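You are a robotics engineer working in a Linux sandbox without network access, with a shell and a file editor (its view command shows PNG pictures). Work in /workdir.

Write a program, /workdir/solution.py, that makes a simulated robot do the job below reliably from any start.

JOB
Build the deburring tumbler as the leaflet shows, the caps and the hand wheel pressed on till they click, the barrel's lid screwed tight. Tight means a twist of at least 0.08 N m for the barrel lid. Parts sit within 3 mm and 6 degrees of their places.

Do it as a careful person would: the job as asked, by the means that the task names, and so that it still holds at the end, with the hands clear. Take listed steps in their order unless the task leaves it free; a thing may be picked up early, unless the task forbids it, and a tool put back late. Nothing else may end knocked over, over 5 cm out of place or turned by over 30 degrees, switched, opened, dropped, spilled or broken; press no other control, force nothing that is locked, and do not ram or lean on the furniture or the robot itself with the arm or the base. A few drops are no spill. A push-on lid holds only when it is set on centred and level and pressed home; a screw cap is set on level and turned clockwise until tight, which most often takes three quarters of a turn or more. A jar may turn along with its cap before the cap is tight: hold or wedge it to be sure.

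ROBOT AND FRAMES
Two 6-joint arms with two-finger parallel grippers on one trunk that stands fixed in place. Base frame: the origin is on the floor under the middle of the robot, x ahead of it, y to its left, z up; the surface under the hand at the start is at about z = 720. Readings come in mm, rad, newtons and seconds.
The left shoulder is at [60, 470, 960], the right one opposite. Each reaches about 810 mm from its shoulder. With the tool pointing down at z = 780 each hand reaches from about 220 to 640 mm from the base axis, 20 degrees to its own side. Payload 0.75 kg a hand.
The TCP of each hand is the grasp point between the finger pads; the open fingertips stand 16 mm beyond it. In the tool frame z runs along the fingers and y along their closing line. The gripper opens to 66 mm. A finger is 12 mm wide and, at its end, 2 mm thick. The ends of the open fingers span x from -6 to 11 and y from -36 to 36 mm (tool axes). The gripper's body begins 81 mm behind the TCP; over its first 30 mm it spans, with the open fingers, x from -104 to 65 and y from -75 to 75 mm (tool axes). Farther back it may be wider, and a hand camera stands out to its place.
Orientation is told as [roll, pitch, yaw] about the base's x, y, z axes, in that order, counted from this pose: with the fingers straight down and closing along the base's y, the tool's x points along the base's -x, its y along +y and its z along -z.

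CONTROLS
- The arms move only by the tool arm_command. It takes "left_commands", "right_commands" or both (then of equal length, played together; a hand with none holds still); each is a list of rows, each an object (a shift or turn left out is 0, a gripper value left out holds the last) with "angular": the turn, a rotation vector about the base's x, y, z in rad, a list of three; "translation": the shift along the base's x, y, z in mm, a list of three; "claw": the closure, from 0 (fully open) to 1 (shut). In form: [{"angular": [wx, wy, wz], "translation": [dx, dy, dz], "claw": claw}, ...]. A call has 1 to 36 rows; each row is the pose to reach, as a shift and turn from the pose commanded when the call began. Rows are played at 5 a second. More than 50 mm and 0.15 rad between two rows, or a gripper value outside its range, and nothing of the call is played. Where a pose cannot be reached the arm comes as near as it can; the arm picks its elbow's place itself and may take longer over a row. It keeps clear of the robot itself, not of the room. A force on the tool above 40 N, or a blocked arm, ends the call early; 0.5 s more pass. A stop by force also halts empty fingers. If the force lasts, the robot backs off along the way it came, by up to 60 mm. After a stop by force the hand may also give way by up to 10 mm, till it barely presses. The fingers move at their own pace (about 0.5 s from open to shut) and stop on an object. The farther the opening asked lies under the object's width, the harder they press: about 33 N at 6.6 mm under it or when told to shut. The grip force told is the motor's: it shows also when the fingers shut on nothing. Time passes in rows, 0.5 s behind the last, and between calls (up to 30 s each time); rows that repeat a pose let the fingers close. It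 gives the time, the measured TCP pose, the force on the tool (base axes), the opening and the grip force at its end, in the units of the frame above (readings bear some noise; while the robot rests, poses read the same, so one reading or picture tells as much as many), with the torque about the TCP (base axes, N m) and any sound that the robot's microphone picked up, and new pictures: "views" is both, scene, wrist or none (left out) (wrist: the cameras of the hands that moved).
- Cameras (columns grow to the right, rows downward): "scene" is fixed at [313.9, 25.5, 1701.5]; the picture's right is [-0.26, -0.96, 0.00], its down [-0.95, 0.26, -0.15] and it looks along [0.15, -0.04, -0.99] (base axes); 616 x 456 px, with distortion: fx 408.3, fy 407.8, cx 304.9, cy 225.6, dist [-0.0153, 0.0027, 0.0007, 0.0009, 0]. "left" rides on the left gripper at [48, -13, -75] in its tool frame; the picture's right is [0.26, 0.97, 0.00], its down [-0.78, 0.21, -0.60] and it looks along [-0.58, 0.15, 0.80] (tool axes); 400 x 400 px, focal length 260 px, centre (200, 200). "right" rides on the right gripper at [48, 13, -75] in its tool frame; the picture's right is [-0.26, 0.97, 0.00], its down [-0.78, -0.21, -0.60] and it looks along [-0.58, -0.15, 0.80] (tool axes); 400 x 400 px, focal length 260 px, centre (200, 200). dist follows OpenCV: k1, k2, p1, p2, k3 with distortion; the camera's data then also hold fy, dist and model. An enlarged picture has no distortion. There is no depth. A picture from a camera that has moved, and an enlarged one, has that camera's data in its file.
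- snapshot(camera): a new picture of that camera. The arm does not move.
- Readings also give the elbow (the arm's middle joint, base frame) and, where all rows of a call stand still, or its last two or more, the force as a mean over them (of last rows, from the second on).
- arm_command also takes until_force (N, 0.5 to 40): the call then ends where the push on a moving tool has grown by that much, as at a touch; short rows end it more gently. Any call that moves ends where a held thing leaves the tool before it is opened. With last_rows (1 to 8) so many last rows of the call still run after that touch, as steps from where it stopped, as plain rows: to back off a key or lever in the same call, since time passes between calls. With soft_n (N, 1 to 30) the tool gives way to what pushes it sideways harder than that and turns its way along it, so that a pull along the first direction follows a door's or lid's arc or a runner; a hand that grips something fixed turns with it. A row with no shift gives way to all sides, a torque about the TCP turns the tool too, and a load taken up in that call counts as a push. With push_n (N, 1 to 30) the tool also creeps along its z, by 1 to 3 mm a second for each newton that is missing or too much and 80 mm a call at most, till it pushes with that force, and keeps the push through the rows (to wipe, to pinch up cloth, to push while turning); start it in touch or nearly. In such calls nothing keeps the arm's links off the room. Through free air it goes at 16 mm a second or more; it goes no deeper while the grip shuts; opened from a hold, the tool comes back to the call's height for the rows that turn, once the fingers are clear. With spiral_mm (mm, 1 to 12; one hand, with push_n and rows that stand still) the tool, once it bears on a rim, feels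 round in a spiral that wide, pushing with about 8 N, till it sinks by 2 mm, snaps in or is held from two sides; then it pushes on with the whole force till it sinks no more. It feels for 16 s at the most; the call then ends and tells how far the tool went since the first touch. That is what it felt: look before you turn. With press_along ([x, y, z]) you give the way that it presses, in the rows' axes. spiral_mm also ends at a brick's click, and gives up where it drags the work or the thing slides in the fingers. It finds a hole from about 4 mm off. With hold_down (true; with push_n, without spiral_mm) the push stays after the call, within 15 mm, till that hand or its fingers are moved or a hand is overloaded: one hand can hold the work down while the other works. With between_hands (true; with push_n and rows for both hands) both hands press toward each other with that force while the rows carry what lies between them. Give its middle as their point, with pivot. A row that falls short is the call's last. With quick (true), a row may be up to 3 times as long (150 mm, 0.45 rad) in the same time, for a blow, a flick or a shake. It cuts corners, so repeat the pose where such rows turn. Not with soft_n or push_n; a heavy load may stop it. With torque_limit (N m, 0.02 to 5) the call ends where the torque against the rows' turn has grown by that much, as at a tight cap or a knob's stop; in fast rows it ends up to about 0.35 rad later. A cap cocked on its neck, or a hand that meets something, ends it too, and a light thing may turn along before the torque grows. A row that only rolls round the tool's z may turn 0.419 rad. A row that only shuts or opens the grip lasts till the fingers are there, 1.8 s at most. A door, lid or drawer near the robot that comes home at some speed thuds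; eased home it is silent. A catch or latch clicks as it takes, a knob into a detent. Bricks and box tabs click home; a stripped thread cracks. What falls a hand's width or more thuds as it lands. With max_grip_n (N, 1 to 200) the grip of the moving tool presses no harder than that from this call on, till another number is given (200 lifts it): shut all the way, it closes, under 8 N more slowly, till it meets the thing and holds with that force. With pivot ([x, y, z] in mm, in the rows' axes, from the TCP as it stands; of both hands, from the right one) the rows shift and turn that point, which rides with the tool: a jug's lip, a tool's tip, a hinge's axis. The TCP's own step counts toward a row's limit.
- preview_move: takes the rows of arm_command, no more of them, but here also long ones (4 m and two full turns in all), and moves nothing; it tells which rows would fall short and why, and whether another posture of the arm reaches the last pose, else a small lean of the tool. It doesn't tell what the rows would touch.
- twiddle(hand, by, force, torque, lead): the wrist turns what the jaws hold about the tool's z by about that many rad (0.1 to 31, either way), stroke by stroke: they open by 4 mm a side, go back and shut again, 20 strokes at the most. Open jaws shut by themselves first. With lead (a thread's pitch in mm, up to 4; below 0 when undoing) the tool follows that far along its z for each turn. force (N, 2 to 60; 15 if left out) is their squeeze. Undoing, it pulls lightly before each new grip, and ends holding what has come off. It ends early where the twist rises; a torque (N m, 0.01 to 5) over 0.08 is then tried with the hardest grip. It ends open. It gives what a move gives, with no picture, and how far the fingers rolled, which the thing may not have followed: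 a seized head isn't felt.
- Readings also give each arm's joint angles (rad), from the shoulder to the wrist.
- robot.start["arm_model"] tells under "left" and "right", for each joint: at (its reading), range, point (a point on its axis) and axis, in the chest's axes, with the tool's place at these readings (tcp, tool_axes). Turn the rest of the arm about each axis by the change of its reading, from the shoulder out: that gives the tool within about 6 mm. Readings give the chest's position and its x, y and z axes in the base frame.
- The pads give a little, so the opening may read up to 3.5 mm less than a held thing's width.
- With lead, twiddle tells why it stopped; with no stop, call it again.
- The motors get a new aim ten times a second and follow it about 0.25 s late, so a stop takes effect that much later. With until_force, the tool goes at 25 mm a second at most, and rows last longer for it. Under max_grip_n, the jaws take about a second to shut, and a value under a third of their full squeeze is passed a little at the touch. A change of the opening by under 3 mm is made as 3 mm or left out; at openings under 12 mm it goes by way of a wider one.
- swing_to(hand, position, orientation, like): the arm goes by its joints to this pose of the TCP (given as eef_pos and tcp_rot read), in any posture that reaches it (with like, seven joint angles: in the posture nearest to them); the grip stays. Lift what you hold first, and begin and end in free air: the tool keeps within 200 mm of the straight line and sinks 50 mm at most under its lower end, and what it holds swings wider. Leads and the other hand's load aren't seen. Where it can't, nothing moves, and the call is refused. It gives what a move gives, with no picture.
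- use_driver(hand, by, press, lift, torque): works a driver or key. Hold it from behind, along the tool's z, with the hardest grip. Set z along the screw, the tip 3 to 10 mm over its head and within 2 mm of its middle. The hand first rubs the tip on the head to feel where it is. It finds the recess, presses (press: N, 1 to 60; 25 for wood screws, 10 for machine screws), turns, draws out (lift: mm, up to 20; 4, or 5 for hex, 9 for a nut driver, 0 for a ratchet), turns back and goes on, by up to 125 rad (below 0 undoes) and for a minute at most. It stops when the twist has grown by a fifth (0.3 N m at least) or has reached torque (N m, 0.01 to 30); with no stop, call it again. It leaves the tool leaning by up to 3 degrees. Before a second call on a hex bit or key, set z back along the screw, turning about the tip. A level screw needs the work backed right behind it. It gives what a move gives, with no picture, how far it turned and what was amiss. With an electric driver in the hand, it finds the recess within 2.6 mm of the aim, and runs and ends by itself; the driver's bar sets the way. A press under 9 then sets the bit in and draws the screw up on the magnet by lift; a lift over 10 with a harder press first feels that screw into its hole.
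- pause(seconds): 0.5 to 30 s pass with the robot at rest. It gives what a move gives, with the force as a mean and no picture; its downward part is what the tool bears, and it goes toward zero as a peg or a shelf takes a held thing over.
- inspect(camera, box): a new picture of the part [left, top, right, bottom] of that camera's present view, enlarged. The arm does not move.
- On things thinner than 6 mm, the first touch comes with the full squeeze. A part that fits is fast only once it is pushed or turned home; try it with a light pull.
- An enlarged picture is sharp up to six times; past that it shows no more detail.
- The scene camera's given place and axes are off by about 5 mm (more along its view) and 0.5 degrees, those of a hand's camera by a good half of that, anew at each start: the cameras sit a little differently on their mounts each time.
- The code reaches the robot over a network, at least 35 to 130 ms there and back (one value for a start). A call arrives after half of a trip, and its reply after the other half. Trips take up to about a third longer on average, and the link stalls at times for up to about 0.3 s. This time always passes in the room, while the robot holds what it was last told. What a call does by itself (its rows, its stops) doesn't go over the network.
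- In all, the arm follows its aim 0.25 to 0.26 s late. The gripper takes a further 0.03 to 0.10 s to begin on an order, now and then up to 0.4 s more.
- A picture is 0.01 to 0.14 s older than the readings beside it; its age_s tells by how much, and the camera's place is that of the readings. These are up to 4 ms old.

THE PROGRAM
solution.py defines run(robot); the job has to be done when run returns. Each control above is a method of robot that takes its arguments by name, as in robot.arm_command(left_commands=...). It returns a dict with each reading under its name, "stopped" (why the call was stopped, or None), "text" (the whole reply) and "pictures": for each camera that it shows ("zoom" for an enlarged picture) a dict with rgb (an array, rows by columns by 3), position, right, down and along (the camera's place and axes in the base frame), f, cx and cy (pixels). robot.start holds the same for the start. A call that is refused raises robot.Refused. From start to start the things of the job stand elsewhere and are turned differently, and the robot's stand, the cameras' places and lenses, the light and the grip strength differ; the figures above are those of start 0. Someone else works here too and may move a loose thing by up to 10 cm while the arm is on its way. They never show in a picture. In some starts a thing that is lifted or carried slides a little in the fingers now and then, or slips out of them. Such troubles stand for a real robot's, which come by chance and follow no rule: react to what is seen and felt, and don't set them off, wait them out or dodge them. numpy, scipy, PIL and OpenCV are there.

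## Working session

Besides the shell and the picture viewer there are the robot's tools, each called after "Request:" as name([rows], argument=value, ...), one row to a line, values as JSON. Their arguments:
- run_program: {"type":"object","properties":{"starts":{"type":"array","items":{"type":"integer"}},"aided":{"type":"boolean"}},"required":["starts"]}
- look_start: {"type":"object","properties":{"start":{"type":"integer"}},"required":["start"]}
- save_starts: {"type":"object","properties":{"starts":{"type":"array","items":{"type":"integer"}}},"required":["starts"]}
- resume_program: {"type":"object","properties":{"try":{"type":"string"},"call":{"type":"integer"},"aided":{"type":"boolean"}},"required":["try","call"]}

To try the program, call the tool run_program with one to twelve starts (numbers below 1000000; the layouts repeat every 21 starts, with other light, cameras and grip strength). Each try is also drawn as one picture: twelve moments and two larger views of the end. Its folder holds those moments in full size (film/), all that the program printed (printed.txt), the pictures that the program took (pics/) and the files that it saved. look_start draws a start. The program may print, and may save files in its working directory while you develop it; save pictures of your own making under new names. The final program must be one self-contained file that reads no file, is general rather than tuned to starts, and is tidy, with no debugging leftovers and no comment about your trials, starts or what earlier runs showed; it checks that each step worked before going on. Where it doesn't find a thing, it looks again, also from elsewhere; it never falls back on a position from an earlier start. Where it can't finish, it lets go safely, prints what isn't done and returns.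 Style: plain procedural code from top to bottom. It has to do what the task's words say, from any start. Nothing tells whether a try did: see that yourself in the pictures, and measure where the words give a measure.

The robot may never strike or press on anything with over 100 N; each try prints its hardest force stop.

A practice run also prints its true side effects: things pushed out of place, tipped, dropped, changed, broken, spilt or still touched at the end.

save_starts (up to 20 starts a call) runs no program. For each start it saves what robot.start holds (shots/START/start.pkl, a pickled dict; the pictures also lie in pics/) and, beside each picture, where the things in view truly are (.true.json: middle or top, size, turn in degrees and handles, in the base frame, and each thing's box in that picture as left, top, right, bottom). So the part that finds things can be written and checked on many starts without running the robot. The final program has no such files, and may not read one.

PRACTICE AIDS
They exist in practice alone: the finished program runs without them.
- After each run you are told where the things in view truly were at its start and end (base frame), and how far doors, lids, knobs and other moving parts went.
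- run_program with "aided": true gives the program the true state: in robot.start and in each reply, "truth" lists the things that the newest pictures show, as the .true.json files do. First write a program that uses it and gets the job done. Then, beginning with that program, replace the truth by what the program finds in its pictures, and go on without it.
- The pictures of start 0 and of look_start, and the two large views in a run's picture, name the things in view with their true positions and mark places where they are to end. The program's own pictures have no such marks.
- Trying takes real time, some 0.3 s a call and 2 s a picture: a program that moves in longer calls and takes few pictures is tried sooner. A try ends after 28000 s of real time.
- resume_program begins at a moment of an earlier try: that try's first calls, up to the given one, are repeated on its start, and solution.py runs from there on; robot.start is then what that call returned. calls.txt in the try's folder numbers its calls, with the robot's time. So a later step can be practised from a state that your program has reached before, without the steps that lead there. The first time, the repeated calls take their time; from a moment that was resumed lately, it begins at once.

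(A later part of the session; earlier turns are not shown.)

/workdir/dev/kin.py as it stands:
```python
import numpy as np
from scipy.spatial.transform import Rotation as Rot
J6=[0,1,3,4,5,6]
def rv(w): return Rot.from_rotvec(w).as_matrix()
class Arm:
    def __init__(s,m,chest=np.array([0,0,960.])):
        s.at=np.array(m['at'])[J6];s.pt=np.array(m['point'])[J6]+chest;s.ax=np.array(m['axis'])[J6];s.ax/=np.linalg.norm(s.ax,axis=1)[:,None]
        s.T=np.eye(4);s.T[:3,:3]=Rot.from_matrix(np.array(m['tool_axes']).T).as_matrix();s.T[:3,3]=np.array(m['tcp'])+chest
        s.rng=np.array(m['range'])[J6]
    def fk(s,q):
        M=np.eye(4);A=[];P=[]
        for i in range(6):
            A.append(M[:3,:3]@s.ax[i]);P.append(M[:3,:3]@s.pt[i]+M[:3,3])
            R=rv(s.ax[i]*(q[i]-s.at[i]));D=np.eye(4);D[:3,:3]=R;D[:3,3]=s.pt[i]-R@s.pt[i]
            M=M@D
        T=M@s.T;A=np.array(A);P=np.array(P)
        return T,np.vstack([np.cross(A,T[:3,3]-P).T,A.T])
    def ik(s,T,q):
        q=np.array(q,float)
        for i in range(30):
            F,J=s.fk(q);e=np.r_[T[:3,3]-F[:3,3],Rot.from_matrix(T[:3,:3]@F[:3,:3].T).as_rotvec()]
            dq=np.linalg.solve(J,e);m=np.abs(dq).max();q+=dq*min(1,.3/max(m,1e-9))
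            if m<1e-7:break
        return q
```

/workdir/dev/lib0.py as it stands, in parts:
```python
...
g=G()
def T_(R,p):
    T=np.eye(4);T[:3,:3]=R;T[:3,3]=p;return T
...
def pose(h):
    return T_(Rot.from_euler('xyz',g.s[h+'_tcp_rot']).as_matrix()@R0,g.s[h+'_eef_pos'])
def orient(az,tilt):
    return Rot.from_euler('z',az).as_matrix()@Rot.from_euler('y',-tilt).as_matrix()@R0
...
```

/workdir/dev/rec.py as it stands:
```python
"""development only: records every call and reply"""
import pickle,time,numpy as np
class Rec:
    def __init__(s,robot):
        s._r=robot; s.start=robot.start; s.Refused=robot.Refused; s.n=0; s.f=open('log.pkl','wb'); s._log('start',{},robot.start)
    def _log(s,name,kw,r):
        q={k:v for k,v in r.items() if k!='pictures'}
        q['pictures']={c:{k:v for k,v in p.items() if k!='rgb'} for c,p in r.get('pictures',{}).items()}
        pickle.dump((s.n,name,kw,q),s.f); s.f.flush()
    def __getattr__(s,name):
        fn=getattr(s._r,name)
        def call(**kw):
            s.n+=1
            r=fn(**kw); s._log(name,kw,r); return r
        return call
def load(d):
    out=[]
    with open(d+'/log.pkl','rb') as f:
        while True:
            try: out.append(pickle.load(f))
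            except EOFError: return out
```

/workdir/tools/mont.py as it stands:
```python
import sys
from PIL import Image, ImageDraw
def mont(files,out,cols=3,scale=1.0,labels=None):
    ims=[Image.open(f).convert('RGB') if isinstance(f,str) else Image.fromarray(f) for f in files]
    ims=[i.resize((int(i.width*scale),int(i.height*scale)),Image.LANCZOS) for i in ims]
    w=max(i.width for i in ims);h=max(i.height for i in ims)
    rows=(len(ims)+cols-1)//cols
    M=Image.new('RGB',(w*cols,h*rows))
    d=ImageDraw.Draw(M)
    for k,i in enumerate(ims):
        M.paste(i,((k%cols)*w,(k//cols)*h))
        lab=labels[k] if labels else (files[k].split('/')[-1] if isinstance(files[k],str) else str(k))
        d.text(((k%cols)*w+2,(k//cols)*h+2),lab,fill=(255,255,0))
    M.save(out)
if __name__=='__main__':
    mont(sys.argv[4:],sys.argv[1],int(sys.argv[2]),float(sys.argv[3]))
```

View /workdir/v/a.png

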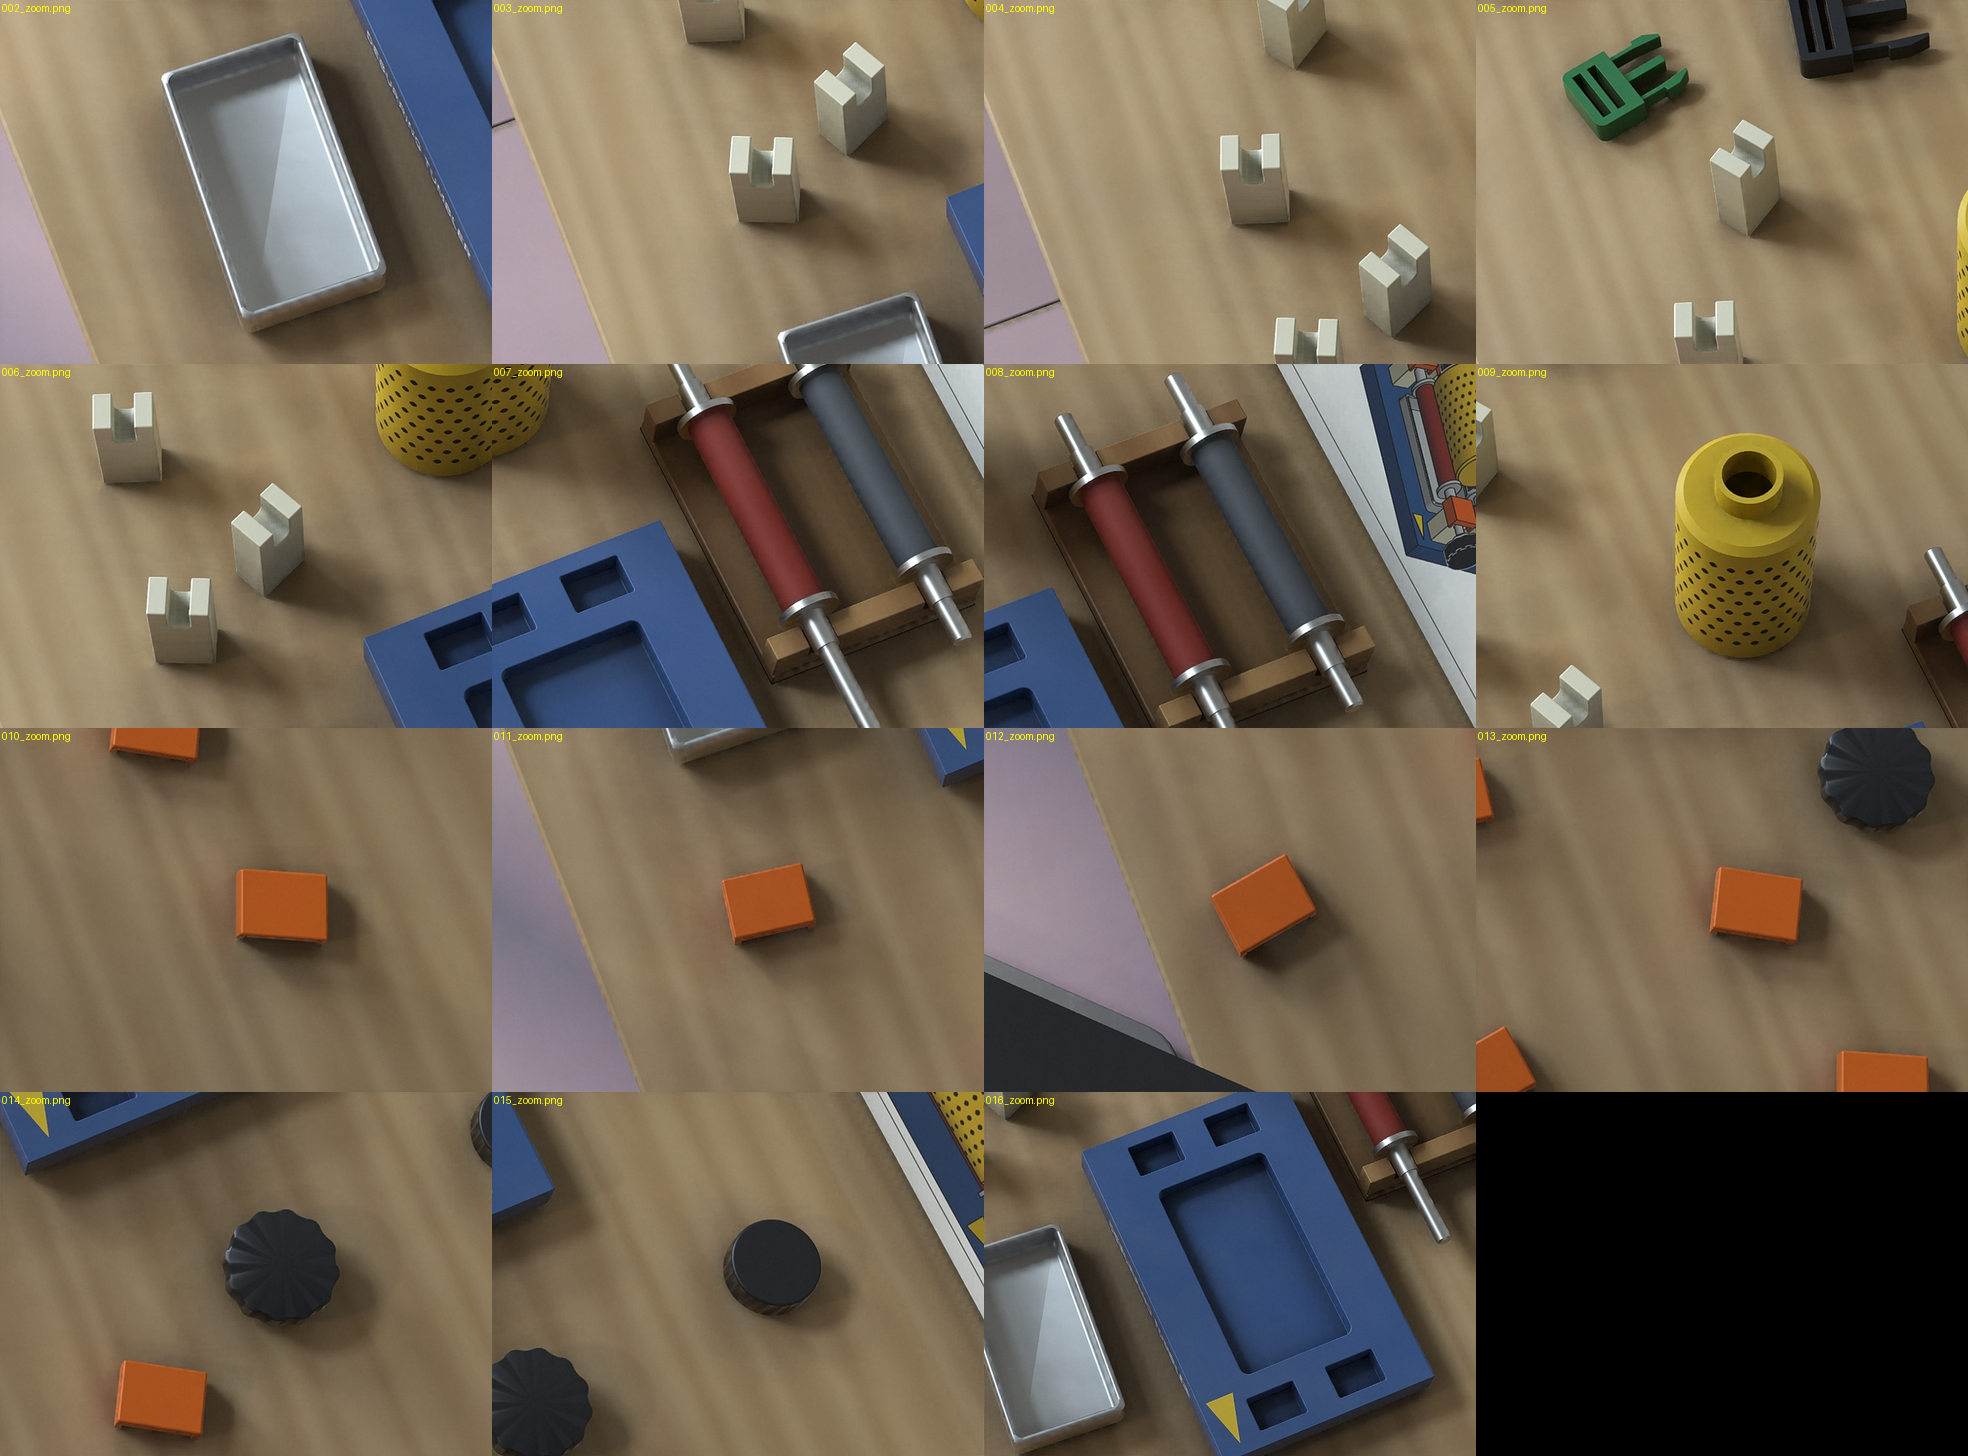

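View /workdir/v/b.png

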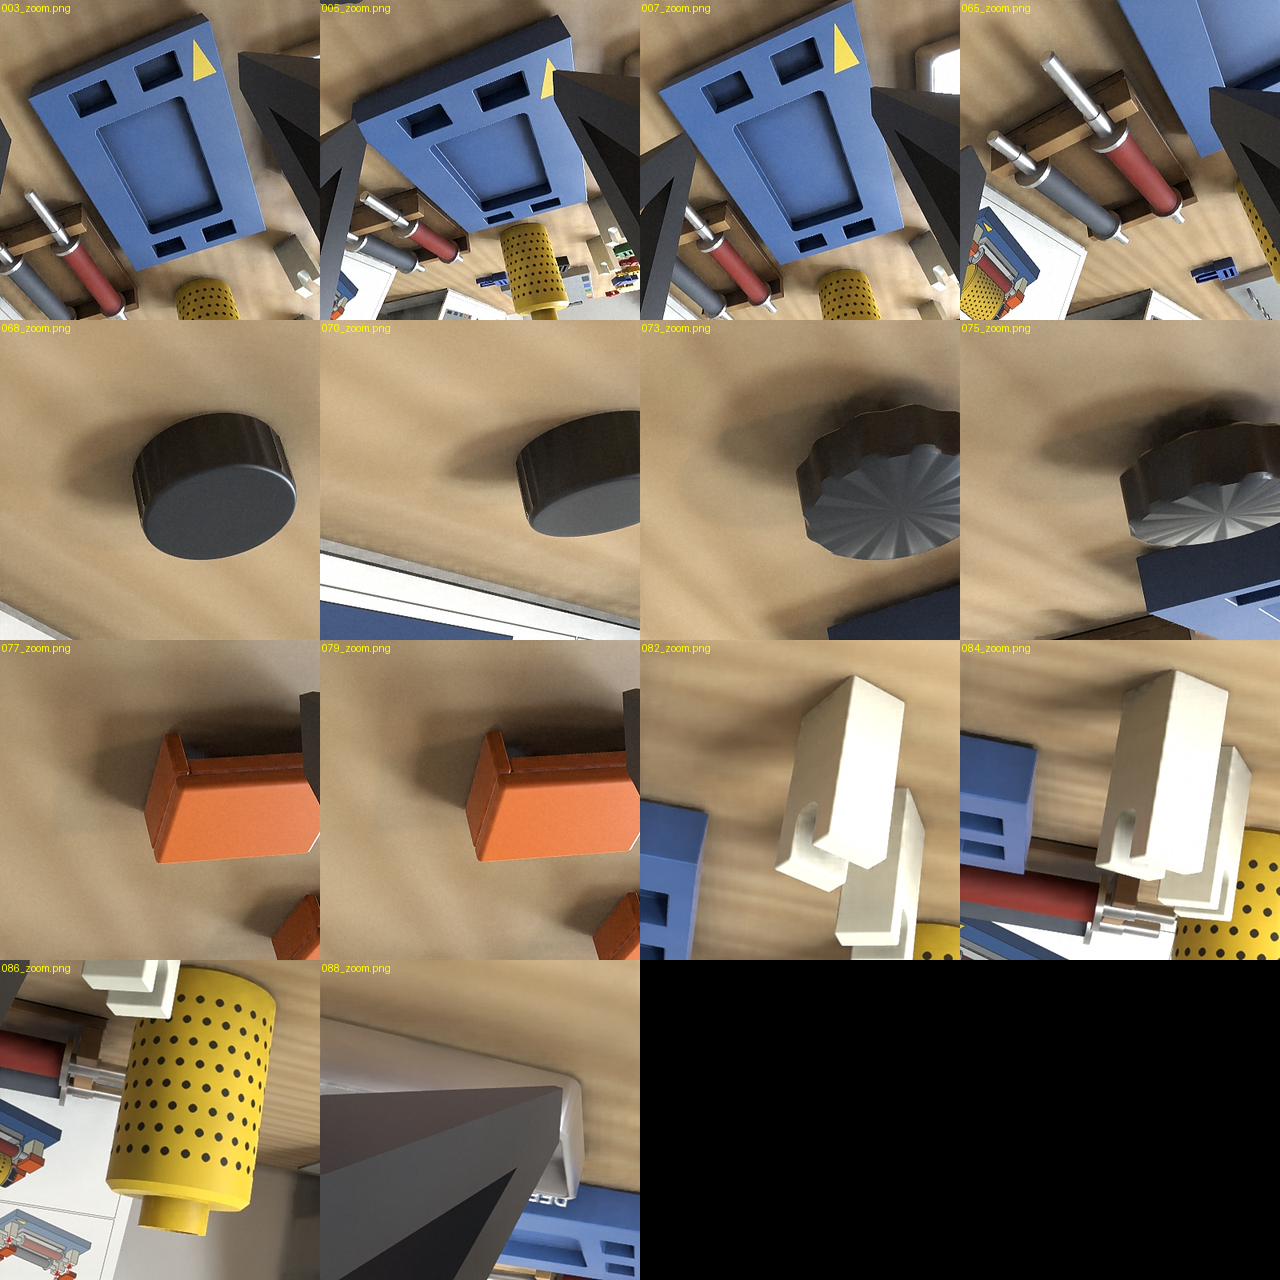

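```bash
cd /workdir; python3 tools/mont.py v/a.png 3 1.0 runs/003_start0/pics/00[2-8]_zoom.png runs/002_start0/pics/00[1-2]_zoom.png; cat tools/sys2.py; cat dev/vis0.py
```

```text
import pickle,sys,numpy as np
np.set_printoptions(linewidth=220,suppress=True,precision=1)
o=pickle.load(open(sys.argv[1]+'/sys.pkl','rb'))
print('swing',(o[0][1]-o[0][2])*1000)
for j in range(6):
    A=[x for x in o if x[0]==f'j{j}']
    print(j,'e',np.array([x[1][j]-x[2][j] for x in A])*1000)
    print(j,'dq',np.diff([x[2][j] for x in A])*1000)
D=[]
for a,b in zip(o,o[1:]):
    if b[0][0]=='r':D.append(np.r_[int(b[0][1:]),(b[2]-a[2])*1000,(b[1]-b[2])*1000])
    if b[0]=='pause':print('pause',(b[2]-a[2])*1000,(b[6]-a[6])[:3,3],b[3]-a[3])
D=np.array(D)
for j in range(6):
    for sg in(1,-1):
        m=D[:,1+j]*sg>4;print(j,sg,m.sum(),[(n,D[m&(D[:,0]==n),7+j].round(1).tolist()) for n in(1,2,4,8)])
import sys
exec(open('/workdir/src/a_math.py').read())
def hull(points):
    eq=ConvexHull(points).equations
    eq=np.unique(np.round(eq,5),axis=0)
    return eq
def box_pts(lo,hi): return np.array([[x,y,z] for x in(lo[0],hi[0]) for y in(lo[1],hi[1]) for z in(lo[2],hi[2])],float)
def seg(a,b,n1,n2,step=2.,trim=1.):
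    a,b=np.array(a,float),np.array(b,float);L=norm(b-a);d=(b-a)/L
    k=max(2,int((L-2*trim)/step)+1);t=np.linspace(trim,L-trim,k)
    return np.c_[a+t[:,None]*d,np.tile(np.r_[d,n1,n2],(k,1))]
def rect(cx,cy,hx,hy,z,n1,sign=1,step=2.,trim=1.):
    c=[(-1,-1),(1,-1),(1,1),(-1,1)];n=[-Y,X,Y,-X]
    return np.vstack([seg([cx+c[i][0]*hx,cy+c[i][1]*hy,z],[cx+c[(i+1)%4][0]*hx,cy+c[(i+1)%4][1]*hy,z],n1,sign*n[i],step,trim) for i in range(4)])
def view_of(p):
    R=Rotation.from_matrix(np.c_[p['right'],p['down'],p['along']]).as_matrix()
    return dict(T=pose(p['position'],R),f=p['f'],c=np.array([p['cx'],p['cy']]),img=p['rgb'].astype(np.float32))
def project(v,P):
    q=apply(inverse(v['T']),P);return q[...,:2]/q[...,2:]*v['f']+v['c']
def sample(img,uv):
    s=uv.shape[:-1];m=uv.reshape(s[0],-1,2).astype(np.float32)
    return cv2.remap(img,m,None,cv2.INTER_LINEAR,borderMode=cv2.BORDER_REPLICATE).reshape(s+img.shape[2:])
def measure(v,P,D,R):
    uv=project(v,P);t=unit(project(v,P+D*.1)-uv);n=t[:,::-1]*[1,-1]
    s=np.arange(-R,R+.01,.25)
    img=cv2.GaussianBlur(v['img'],(0,0),.6)
    prof=sum(sample(img,uv[:,None]+n[:,None]*s[:,None]+t[:,None]*k) for k in(-1,0,1))/3
    g=np.linalg.norm(prof[:,4:]-prof[:,:-4],axis=2);s=s[2:-2]
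    g=g*np.exp(-(s/R)**2)
    k=g.argmax(1);w=np.maximum(g-.6*g.max(1,keepdims=True),0)*(abs(s-s[k][:,None])<1.5)
    off=(w*s).sum(1)/(w.sum(1)+1e-9)
    H,W=img.shape[:2]
    ok=(uv[:,0]>3)&(uv[:,0]<W-3)&(uv[:,1]>3)&(uv[:,1]<H-3)&(g.max(1)>3)
    return uv+n*off[:,None],n,ok
def draw(v,P,k=2,gam=.8,col=(255,0,255)):
    im=cv2.resize((255*(v['img']/255)**gam).astype(np.uint8),None,fx=k,fy=k,interpolation=cv2.INTER_CUBIC)
    for u in project(v,P):
        if abs(u).max()<5000: cv2.circle(im,tuple(np.round(((u+.5)*k-.5)*16).astype(int)),14,col,-1,cv2.LINE_AA,4)
    return im
```

View /workdir/v/a.png

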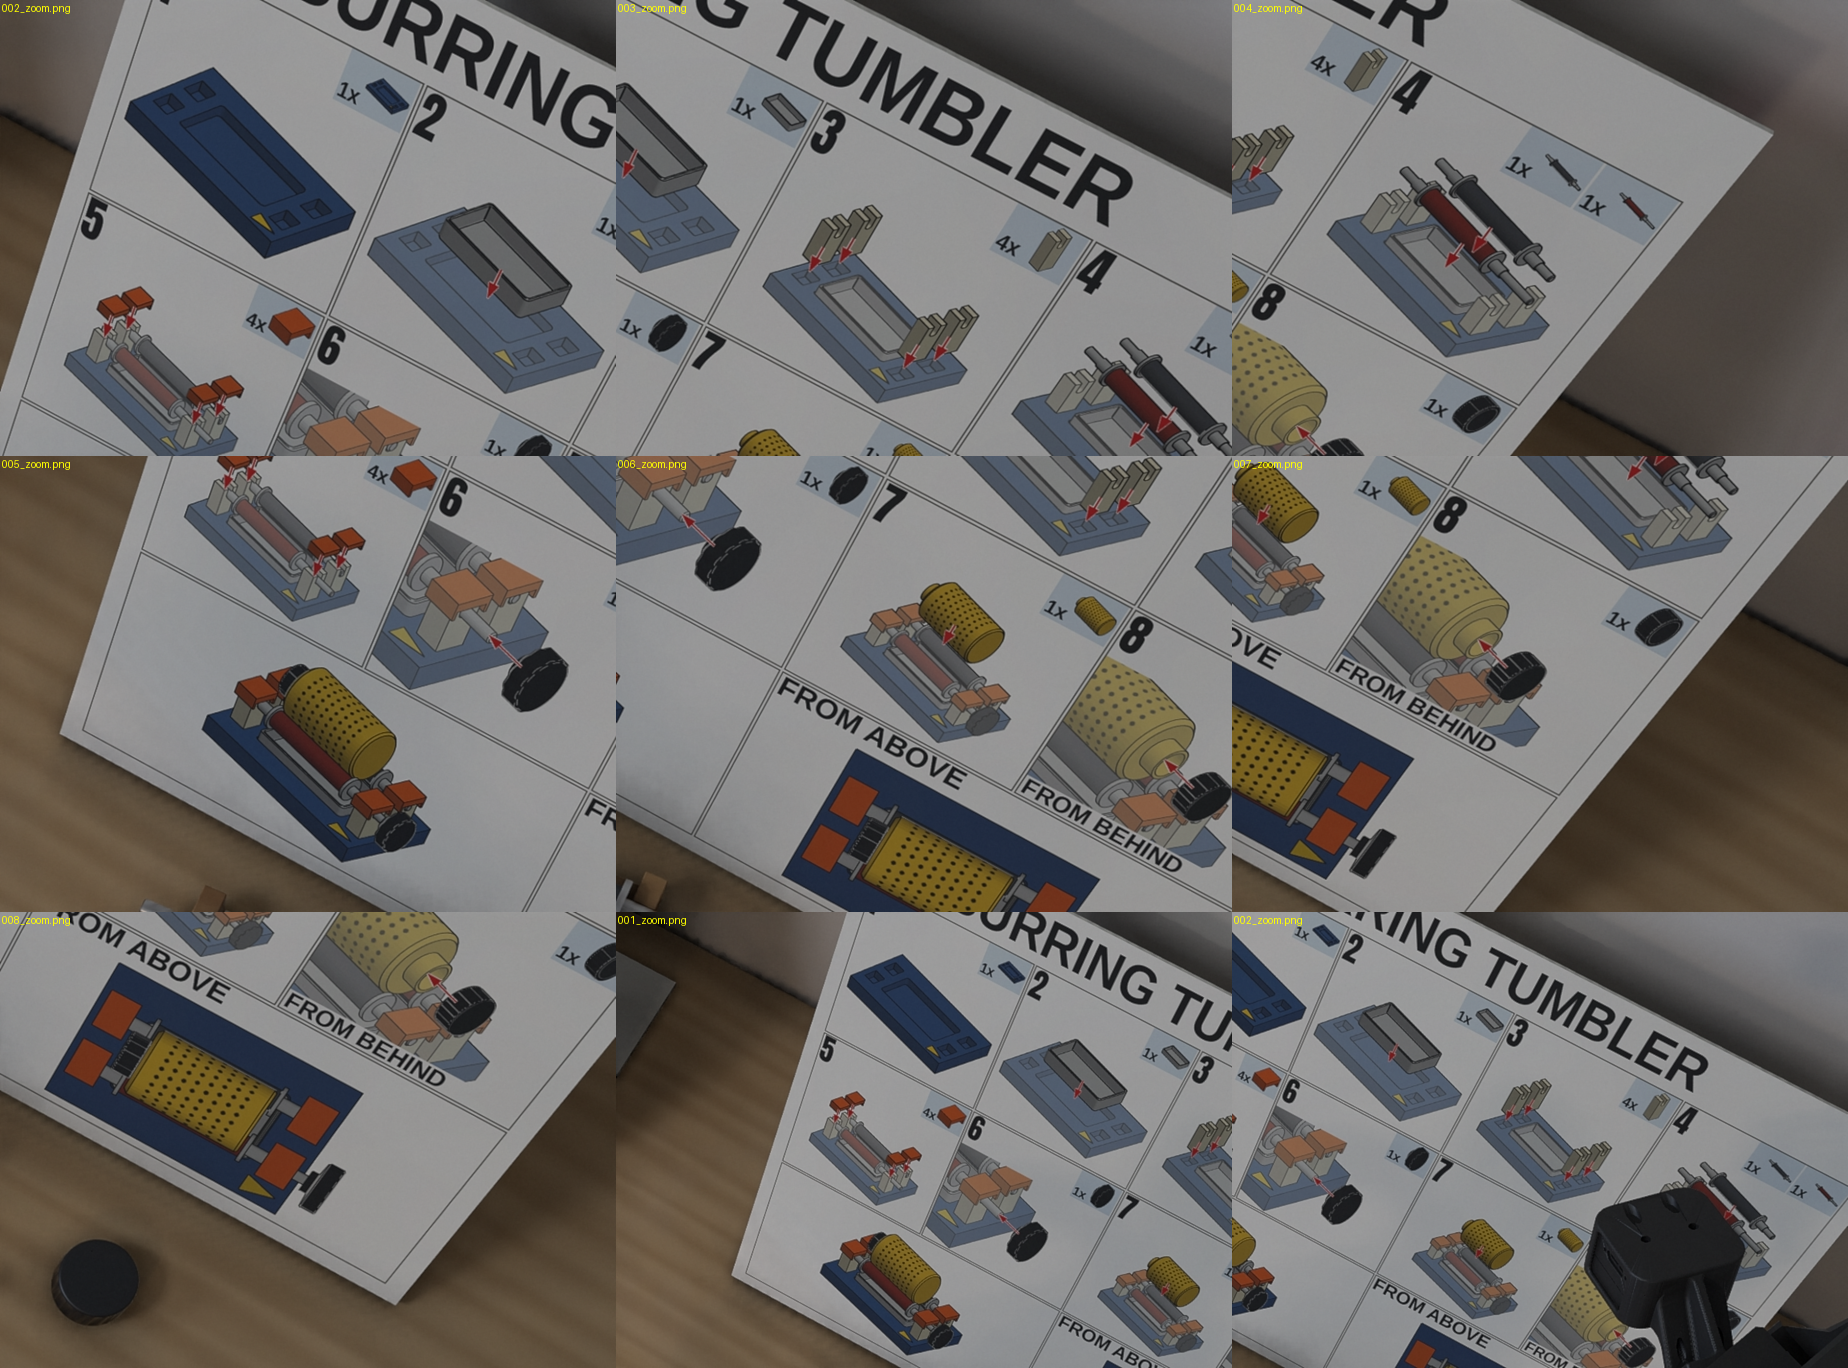

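```bash
cd /workdir; cat > tools/sys3.py <<'E'
import sys;sys.path.insert(0,'/workdir/dev')
from lib0 import *
from kin import *
import rec
np.set_printoptions(linewidth=220,suppress=True,precision=1)
L=rec.load('runs/007_start4')
arm=Arm(L[0][3]['arm_model']['right'])
C=T_(orient(.75,.2),[480,-120,850])
out=[]
for n,name,kw,r in L[2:]:
    g.s=r
    q=arm.ik(pose('right'),np.array(r['right_joint angles'])[J6])
    k=0
    if name=='arm_command':
        row=kw['right_commands'][-1];k=len(kw['right_commands'])
        C=T_(rv(row['angular'])@C[:3,:3],C[:3,3]+row['translation'])
    qc=arm.ik(C,q)
    out.append((n,name,k,qc,q,r['clock'],pose('right'),r['right_contact_force']))
print(L[2][3]['text'][:1500])
print('swing',(out[0][3]-out[0][4])*1000)
i=1
for j in range(6):
    A=out[i:i+38];i+=39
    print(j,'e',np.array([x[3][j]-x[4][j] for x in A])*1000)
for a,b in zip(out[i-1:],out[i:]):
    print(b[1][:5],b[2],'dq',(b[4]-a[4])*1000,'e',(b[3]-b[4])*1000,round(b[5]-a[5],2),b[7])
E
python3 tools/sys3.py
```

```text
clock: 3.4
left_eef_pos: [327.1, 130.9, 888.8]
left_tcp_rot: [0.0, -0.472, -0.902]
left_contact_force: [5.5, -7.1, -2.5]
left_wrist_torque: [0.12, 0.17, 0.08]
left_grip_width: 66.0
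left_grip_force: 0.1
left_joint angles: [0.904, 0.145, 0.0, 2.075, -0.002, 0.452, 0.002]
left_elbow: [123.1, 390.0, 1247.8]
right_eef_pos: [474.3, -123.8, 842.4]
right_tcp_rot: [0.003, -0.174, 0.749]
right_contact_force: [-7.5, -5.9, 1.8]
right_wrist_torque: [-0.17, 0.14, 0.05]
right_grip_width: 66.0
right_grip_force: 0.2
right_joint angles: [0.691, 0.661, 0.0, 1.326, 0.017, 0.983, -0.068]
right_elbow: [237.9, -323.1, 1160.0]
chest position: [-0.0, 0.1, 960.0]
chest axes: [[1.0, 0.0, 0.0], [0.0, 1.0, 0.0], [0.0, 0.0, 1.0]]
swing [ -0.9  -3.9 -17.   -1.3  -5.3  -0.9]
0 e [ 0.7  1.2  1.7  2.6  3.1  3.6  4.7  3.   3.8  4.7  3.2  3.7  1.   1.3 -0.1 -0.8 -1.9 -2.7 -3.7 -3.3 -4.1 -4.6 -2.8 -2.9 -3.  -4.1 -3.5 -4.  -5.  -6.  -4.8 -5.7 -3.9 -4.8 -4.6 -5.5 -6.4 -5.9]
1 e [-11.3  -8.5  -6.5  -4.4  -3.5  -0.8  -1.3  -0.2  -0.7  -6.2  -6.9  -5.4  -5.   -8.4 -10.6 -13.9 -15.6 -17.8 -19.6 -21.4 -22.4 -24.2 -26.5 -28.3 -28.7 -32.4 -33.2 -34.9 -36.1 -36.6 -38.7 -39.6 -37.6 -38.5 -40.3 -36.3
 -36.4 -38.4]
2 e [-13.  -11.4  -9.8 -10.4  -8.9  -7.3  -6.6  -7.5  -5.8  -3.8  -7.3 -15.7 -11.7  -9.2 -10.7  -9.8 -11.6 -10.4  -8.  -10.1 -11.6 -12.5  -9.5 -11.2 -12.6 -14.3  -8.3  -5.9  -7.3  -9.3 -12.4 -13.9  -4.4  -3.1  -3.8  -6.
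  -8.5  -8. ]
3 e [ 1.9  3.9  1.6  3.6  5.6  6.3  6.   8.4  7.9  7.4  4.9  6.9  7.8  7.5  5.5  3.6  1.  -1.  -2.9 -4.9 -6.7 -0.5 -1.5 -3.7 -5.7 -7.7  1.6 -0.4 -2.4 -4.4 -6.3  1.8 -0.2 -2.7 -4.6 -4.4 -6.4  2.8]
4 e [ 9.2  1.8  1.3  6.2  7.5  9.3 11.2 -1.5  0.5  2.1  4.3  0.6  2.3  4.6  2.8  0.8 -1.2 -3.4  3.6  1.6 -0.  -2.5 -1.9 -6.4  5.5  3.9 -1.  -3.6 -6.1 -4.8 -0.2 -2.4 -4.4 -5.   0.5 -1.  -2.5 -4.8]
5 e [ 0.3  2.3  4.3  6.5 -3.1 -1.2  0.8  2.   4.4  6.4  4.8  6.8  9.  12.4 10.6  7.2  5.2  2.8  0.8 -1.2 -3.2  1.9 -0.  -2.1 -3.9 -1.  -3.3 -5.2 -7.1 -3.4 -5.4 -4.9 -6.8 -5.4 -7.4 -7.  -5.5 -7.4]
arm_c 2 dq [ 18.    0.  -45.3  19.4  22.4 -15. ] e [ -0.5  -7.5 -10.8  11.3  -3.2  -5.2] 0.9 [-8.0, -7.7, -0.2]
pause 0 dq [ 0.1  2.5 -4.2  4.9  2.   1.4] e [ -0.6 -10.   -6.6   6.4  -5.2  -6.6] 3.6 [-6.6, -6.2, 0.3]
arm_c 4 dq [ -3.2   1.1  57.3 -18.3  -7.5  -9.7] e [ -2.2 -10.3  -8.   -1.7   6.3  -4.8] 1.4 [2.4, 2.0, 2.6]
arm_c 2 dq [-23.2   0.4   3.1  -9.1 -49.3   8. ] e [ -0.3  -4.8 -20.   -2.2   2.4   6.3] 0.9 [-6.0, -4.5, 1.7]
arm_c 8 dq [  7.9   1.1  28.8  24.9 -71.2 -50.9] e [  1.6 -27.8  -4.9  11.9  -3.6  -8.1] 2.1 [8.9, 5.9, -1.3]
arm_c 2 dq [ -5.9  -0.1 -21.9  42.   50.9  48.6] e [ -1.1 -15.5 -20.7   3.2   9.5   3.7] 1.0 [-4.6, -3.9, -0.9]
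pause 0 dq [-0.2 -0.3 -3.   1.   2.3  0.3] e [ -0.9 -15.2 -17.7   2.3   7.2   3.4] 3.6 [-3.8, -2.2, -1.4]
arm_c 4 dq [ 46.7   0.1   6.8 -76.5 -18.9  25.4] e [ 1.8 -4.4 -8.9 -0.2  4.7 -0.2] 1.3 [2.1, 1.5, 2.8]
arm_c 2 dq [-63.5  -4.6  -6.3 -16.8  56.1   3.5] e [ -0.1 -33.1 -28.3   3.7  10.6  -6.6] 1.0 [0.9, 1.1, -5.8]
arm_c 4 dq [ 23.2  -2.    4.5  53.3  17.8 -38.9] e [  2.  -26.7  -9.5   5.4   9.5  -4.2] 1.3 [5.5, 4.9, -2.7]
arm_c 4 dq [ -3.6  14.6 -49.2   1.4  -7.3  -9.9] e [ -5.1  -6.6 -18.6   4.7   3.1 -11.6] 1.4 [-8.4, -5.5, 1.4]
pause 0 dq [-0.4  2.2 -6.2  0.6  3.  -2.6] e [ -4.7  -8.9 -12.5   4.1   0.1  -9. ] 3.6 [-7.1, -5.9, 0.2]
arm_c 8 dq [ -1.9  -0.3  37.6 -49.5 -38.7  46.9] e [  0.9 -29.2  -3.1  -3.2  -4.7   2. ] 2.1 [7.1, 4.9, -1.9]
arm_c 2 dq [  8.8  -1.  -49.6  31.4  79.4 -17.8] e [  3.1 -10.6 -20.8   2.5   9.1  -0. ] 1.0 [-6.6, -6.5, -0.7]
arm_c 1 dq [-14.6   1.   45.5  13.2 -48.2 -38.4] e [ -3.2 -11.7   0.3   8.6  -5.4  -9. ] 0.7 [2.2, 1.9, 2.1]
arm_c 2 dq [  3.1   0.5  11.4 -68.4 -43.4  86.8] e [  1.  -11.7 -13.1   1.1   4.   -1.1] 1.0 [2.7, 1.7, 1.0]
pause 0 dq [ 0.5 -0.1  1.7 -1.4 -1.6  1.4] e [  0.5 -11.6 -14.8   2.5   5.6  -2.5] 3.6 [2.3, 2.1, 1.3]
arm_c 8 dq [ 21.8 -12.4  -5.   54.6  64.1   2.9] e [  1.2 -34.6 -16.7  10.3   8.1  -5.7] 2.3 [1.1, -0.1, -4.5]
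arm_c 4 dq [-11.8   0.3  21.8 -69.6 -15.1 -33.1] e [ -2.5 -25.4  -1.5  -1.   -1.1  -6.4] 1.4 [6.1, 4.4, -1.5]
arm_c 2 dq [-26.3  -1.9 -40.3  83.1  -2.3  18.3] e [ -2.7  -8.7 -20.9   9.3   1.8   0.8] 1.0 [-5.7, -5.4, 0.2]
arm_c 2 dq [ 32.3  -5.9 -26.   30.1   1.7 -52.6] e [  1.1 -33.  -25.1   5.9   0.7  -0.9] 0.9 [1.6, 1.3, -4.9]
pause 0 dq [-0.  -3.1 -1.   0.3 -2.9  0.7] e [  1.1 -29.8 -24.1   5.6   3.6  -1.6] 3.6 [2.1, 0.7, -3.6]
arm_c 2 dq [ -2.2   1.8  61.4 -44.5   4.1  -2.2] e [ -1.5 -14.5  -2.7  -1.5   4.5  -0.4] 0.9 [2.2, 2.4, 1.5]
arm_c 2 dq [-25.6  12.3  27.8 -46.3 -91.3  51.9] e [ 0.6 -5.4 -6.9 -1.9 -3.4  1. ] 1.0 [0.7, 0.9, 2.9]
arm_c 4 dq [ 73.1 -20.4 -75.2  51.7  53.9 -39. ] e [ -0.8 -26.6 -28.9   9.8   7.7  -5. ] 1.3 [1.7, 1.1, -5.4]
arm_c 8 dq [-39.1   0.7  35.3 -10.9   2.4   1.9] e [ -2.1 -12.4 -10.7  -2.2   5.2   0.6] 2.2 [1.6, 2.9, 1.7]
pause 0 dq [-0.2  0.6 -0.1 -0.3  0.5  1. ] e [ -1.9 -13.  -10.5  -1.9   4.6  -0.4] 3.5 [0.2, 0.8, 0.0]
arm_c 4 dq [-27.4  -0.5 -34.5 -31.9  86.3  16.2] e [ -4.1  -2.2 -25.1   2.5  10.4  -5.9] 1.4 [-7.7, -6.4, 0.5]
arm_c 8 dq [ 23.2   3.2  13.7  38.4 -40.6 -44.6] e [  1.9 -16.   -7.5   9.6   4.1  -5.6] 2.1 [4.6, 3.4, 1.0]
arm_c 4 dq [  5.9  -0.8 -11.9 -32.6 -27.1 104.8] e [  2.5 -19.5 -24.6   2.4   4.2   1. ] 1.4 [-2.9, -2.1, -0.8]
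arm_c 1 dq [ -9.2 -23.7  21.3  50.5   1.1 -81.9] e [ -1.8 -34.5  -9.    5.9   9.3  -7.4] 0.8 [9.6, 7.6, -2.8]
pause 0 dq [-0.6 -2.5  2.8  2.6 -0.1 -2.1] e [ -1.2 -32.  -11.8   3.3   9.3  -5.3] 3.5 [6.7, 6.2, -3.7]
arm_c 8 dq [-0.9 41.1 19.1 33.7 22.9 -4.2] e [ 1.1 -2.2 -7.6  1.8  4.3  0.4] 2.1 [-0.3, 0.6, 2.8]
arm_c 8 dq [ -4.3   1.5 -11.1 -50.  -73.9  51.5] e [ -0.7 -18.5 -20.8  -2.1   3.    5.8] 2.2 [-3.4, -2.8, -1.1]
arm_c 4 dq [ -6.9 -16.7  12.   26.1  75.8 -16.4] e [ -3.8 -33.8  -9.4   6.2  13.7  -4.6] 1.4 [6.9, 6.6, -4.0]
arm_c 8 dq [ 63.6  21.8 -51.8 -58.   -0.3 -68.2] e [  1.5  -4.2 -19.9   1.3  -2.2  -5. ] 2.1 [-6.9, -6.5, 1.5]
pause 0 dq [-0.1  0.8 -1.5  0.8 -1.2 -2.4] e [  1.5  -5.  -18.3   0.5  -1.   -2.6] 3.6 [-6.1, -5.2, 1.8]
arm_c 2 dq [ -50.    -6.4   76.6   45.2 -113.3   60.4] e [ -2.5 -32.1 -12.1   7.6   0.4   0.8] 0.9 [9.8, 8.5, -3.8]
arm_c 2 dq [ 16.5  -0.8 -19.  -52.6 172.8  82.9] e [ -0.2 -15.6 -16.8  -0.7   9.2  -2.9] 1.0 [-5.8, -6.0, -1.0]
```

```bash
cd /workdir; cat > tools/sys4.py <<'E'
import sys;sys.path.insert(0,'/workdir/dev')
from lib0 import *
from kin import *
import rec,pickle
np.set_printoptions(linewidth=220,suppress=True,precision=3)
L=rec.load('runs/007_start4')
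arm=Arm(L[0][3]['arm_model']['right'])
C=T_(orient(.75,.2),[480,-120,850])
E=[];TAU=[]
for n,name,kw,r in L[2:]:
    g.s=r
    q=arm.ik(pose('right'),np.array(r['right_joint angles'])[J6])
    if name=='arm_command':
        row=kw['right_commands'][-1]
        C=T_(rv(row['angular'])@C[:3,:3],C[:3,3]+row['translation'])
    qc=arm.ik(C,q)
    J=arm.fk(q)[1]
    E.append(qc-q);TAU.append(J.T@np.r_[np.array(r['right_contact_force'])/1000,r['right_wrist_torque']])
E=np.array(E);TAU=np.array(TAU)
for j in range(6):
    A=np.c_[E[:,j],np.ones(len(E))];x=np.linalg.lstsq(A,TAU[:,j],rcond=None)[0]
    print(j,'kp',-x[0].round(1),'bias',(-x[1]/x[0]*1000).round(1),'res',(A@x-TAU[:,j]).std().round(3),'tau range',np.percentile(TAU[:,j],[2,98]))
print(q-np.array(r['right_joint angles'])[J6]); print(arm.rng, arm.pt, arm.ax)
T=pickle.load(open('truth0.pkl','rb'))
for t in T[1]: print(t)
print(L[0][3].keys()); print(L[0][3]['pictures']['right'])
E
python3 tools/sys4.py
```

```text
0 kp 17.8 bias -2.6 res 0.276 tau range [-0.614  0.564]
1 kp 57.0 bias -12.6 res 0.767 tau range [-1.523  2.324]
2 kp 91.0 bias -6.7 res 1.47 tau range [-2.361  2.88 ]
3 kp 9.1 bias 3.0 res 0.103 tau range [-0.208  0.206]
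4 kp 51.8 bias 3.4 res 0.912 tau range [-1.739  1.921]
5 kp 2.5 bias 4.0 res 0.04 tau range [-0.076  0.076]
[-0.001 -0.001  0.001  0.    -0.001 -0.   ]
[[-3.054  3.054]
 [-1.815  1.222]
 [ 0.035  3.107]
 [-3.054  3.054]
 [-1.833  2.199]
 [-3.054  3.054]] [[  60.  -470.   911.9]
 [  60.  -470.   960. ]
 [ 167.6 -410.3 1240. ]
 [ 340.  -314.7 1206.2]
 [ 426.1 -266.9 1189.2]
 [ 424.8 -267.4 1084.5]] [[ 0.     0.     1.   ]
 [-0.485  0.874  0.   ]
 [-0.485  0.874  0.   ]
 [ 0.862  0.478 -0.169]
 [-0.485  0.875  0.002]
 [-0.013 -0.005 -1.   ]]
{'name': 'chip pan', 'centre': [417.0, -24.0, 730.0], 'size': [103.0, 57.0, 20.0], 'yaw': -139.0, 'tilt': 0, 'foot_top_z': [720.0, 740.0]}
{'name': 'bearing block', 'centre': [493.0, 60.0, 743.0], 'size': [16.0, 24.0, 46.0], 'yaw': -160.0, 'tilt': 0, 'foot_top_z': [720.0, 766.0]}
{'name': 'bearing block', 'centre': [559.0, 113.0, 743.0], 'size': [16.0, 24.0, 46.0], 'yaw': -155.0, 'tilt': 0, 'foot_top_z': [720.0, 766.0]}
{'name': 'bearing block', 'centre': [637.0, 132.0, 743.0], 'size': [16.0, 24.0, 46.0], 'yaw': -101.0, 'tilt': 0, 'foot_top_z': [720.0, 766.0]}
{'name': 'bearing block', 'centre': [538.0, 42.0, 743.0], 'size': [16.0, 24.0, 46.0], 'yaw': -110.0, 'tilt': 0, 'foot_top_z': [720.0, 766.0]}
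{'name': 'drive roller', 'centre': [602.0, -129.0, 740.0], 'size': [25.0, 25.0, 184.0], 'yaw': 135.0, 'tilt': 90, 'foot_top_z': [726.0, 754.0]}
{'name': 'idle roller', 'centre': [645.0, -157.0, 740.0], 'size': [25.0, 25.0, 162.0], 'yaw': 135.0, 'tilt': 90, 'foot_top_z': [726.0, 754.0]}
{'name': 'tumbler barrel', 'centre': [628.0, 3.0, 769.0], 'size': [56.0, 56.0, 98.0], 'yaw': 65.0, 'tilt': 0, 'foot_top_z': [720.0, 817.0]}
{'name': 'bearing cap', 'centre': [288.0, -267.0, 726.0], 'size': [22.0, 30.0, 12.0], 'yaw': -162.0, 'tilt': 0, 'foot_top_z': [720.0, 732.0]}
{'name': 'bearing cap', 'centre': [324.0, -89.0, 726.0], 'size': [22.0, 30.0, 12.0], 'yaw': -145.0, 'tilt': 0, 'foot_top_z': [720.0, 732.0]}
{'name': 'bearing cap', 'centre': [239.0, -137.0, 726.0], 'size': [22.0, 30.0, 12.0], 'yaw': -129.0, 'tilt': 0, 'foot_top_z': [720.0, 732.0]}
{'name': 'bearing cap', 'centre': [331.0, -206.0, 726.0], 'size': [22.0, 30.0, 12.0], 'yaw': -167.0, 'tilt': 0, 'foot_top_z': [720.0, 732.0]}
{'name': 'hand wheel', 'centre': [390.0, -230.0, 729.0], 'size': [40.0, 40.0, 18.0], 'yaw': 65.0, 'tilt': 0, 'foot_top_z': [720.0, 738.0]}
{'name': 'barrel lid', 'centre': [475.0, -296.0, 727.0], 'size': [33.0, 33.0, 14.0], 'yaw': 62.0, 'tilt': 0, 'foot_top_z': [720.0, 734.0]}
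{'name': 'leaflet', 'centre': [669.0, -332.0, 853.0], 'size': [420.0, 193.0, 265.0], 'yaw': -137.0, 'tilt': 0, 'foot_top_z': [720.0, 985.0]}
{'name': 'tumbler base', 'centre': [491.0, -110.0, 730.0], 'size': [176.0, 112.0, 20.0], 'yaw': -135.0, 'tilt': 0, 'foot_top_z': [720.0, 740.0]}
dict_keys(['stopped', 'text', 'clock', 'left_eef_pos', 'left_tcp_rot', 'left_contact_force', 'left_wrist_torque', 'left_grip_width', 'left_grip_force', 'left_joint angles', 'left_elbow', 'right_eef_pos', 'right_tcp_rot', 'right_contact_force', 'right_wrist_torque', 'right_grip_width', 'right_grip_force', 'right_joint angles', 'right_elbow', 'chest position', 'chest axes', 'truth', 'arm_model', 'pictures'])
{'position': array([ 376.3, -255.6, 1064.9]), 'right': array([ 0.253,  0.968, -0.006]), 'down': array([ 0.783, -0.201,  0.588]), 'along': array([ 0.568, -0.153, -0.809]), 'f': 259.6, 'cx': 200.0, 'cy': 200.0, 'age_s': 0.024}
```

```bash
cd /workdir; cat >> tools/sys4.py <<'E'
print('-----')
W=np.array([np.r_[r['right_contact_force'],r['right_wrist_torque']] for n,name,kw,r in L[2:]])
m=slice(0,235)
A=np.c_[E,np.ones(len(E))][m];x=np.linalg.lstsq(A,W[m],rcond=None)[0]
print(x.T,(A@x-W[m]).std(0))
J=arm.fk(arm.ik(T_(orient(.75,.2),[480,-120,850]),q))[1].copy();J[:3]/=1000
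print('JT M',J.T@x.T[:,:6])
print('bias',np.linalg.lstsq(x.T[:,:6],-x.T[:,6],rcond=None)[0]*1000)
print(J)
E
python3 tools/sys4.py | sed -n '/-----/,$p'
```

```text
-----
[[ 215.469 -303.166  372.333   77.001  597.607  -29.969   -2.576]
 [ 147.168 -254.386  311.269   61.788  497.499   -7.92    -2.218]
 [  73.148  200.525  140.488   27.594   66.251  -11.943    4.274]
 [  -9.192    1.103   -5.905   -6.724   -8.497   -2.935    0.012]
 [  11.468    1.687    7.808    0.12     9.98    -5.609    0.078]
 [   1.37    -0.716   -0.995    4.456   -0.861    4.318   -0.028]] [2.784 2.421 0.696 0.113 0.123 0.029]
JT M [[ -12.233   -1.45    -0.578    3.457   -1.074   11.48 ]
 [ -53.878  -65.5   -120.408  -21.57  -108.648    7.17 ]
 [ -89.325   60.324 -185.715  -35.081 -249.873   10.085]
 [  -3.856    1.624    2.007   -6.508    1.514   -4.952]
 [ -39.085   70.126  -90.783  -16.013 -141.738    3.573]
 [  -1.124    1.087    1.176   -5.324    0.965   -5.415]]
bias [ -51.566   35.698 -126.906   85.513  105.67   -67.62 ]
[[-0.35  -0.085 -0.24  -0.105 -0.152  0.   ]
 [ 0.42  -0.07  -0.198  0.128 -0.123 -0.   ]
 [ 0.    -0.547 -0.316  0.002 -0.04   0.   ]
 [ 0.    -0.637 -0.637  0.712 -0.632  0.145]
 [ 0.     0.771  0.771  0.588  0.774  0.135]
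 [ 1.     0.     0.    -0.385  0.013 -0.98 ]]
```

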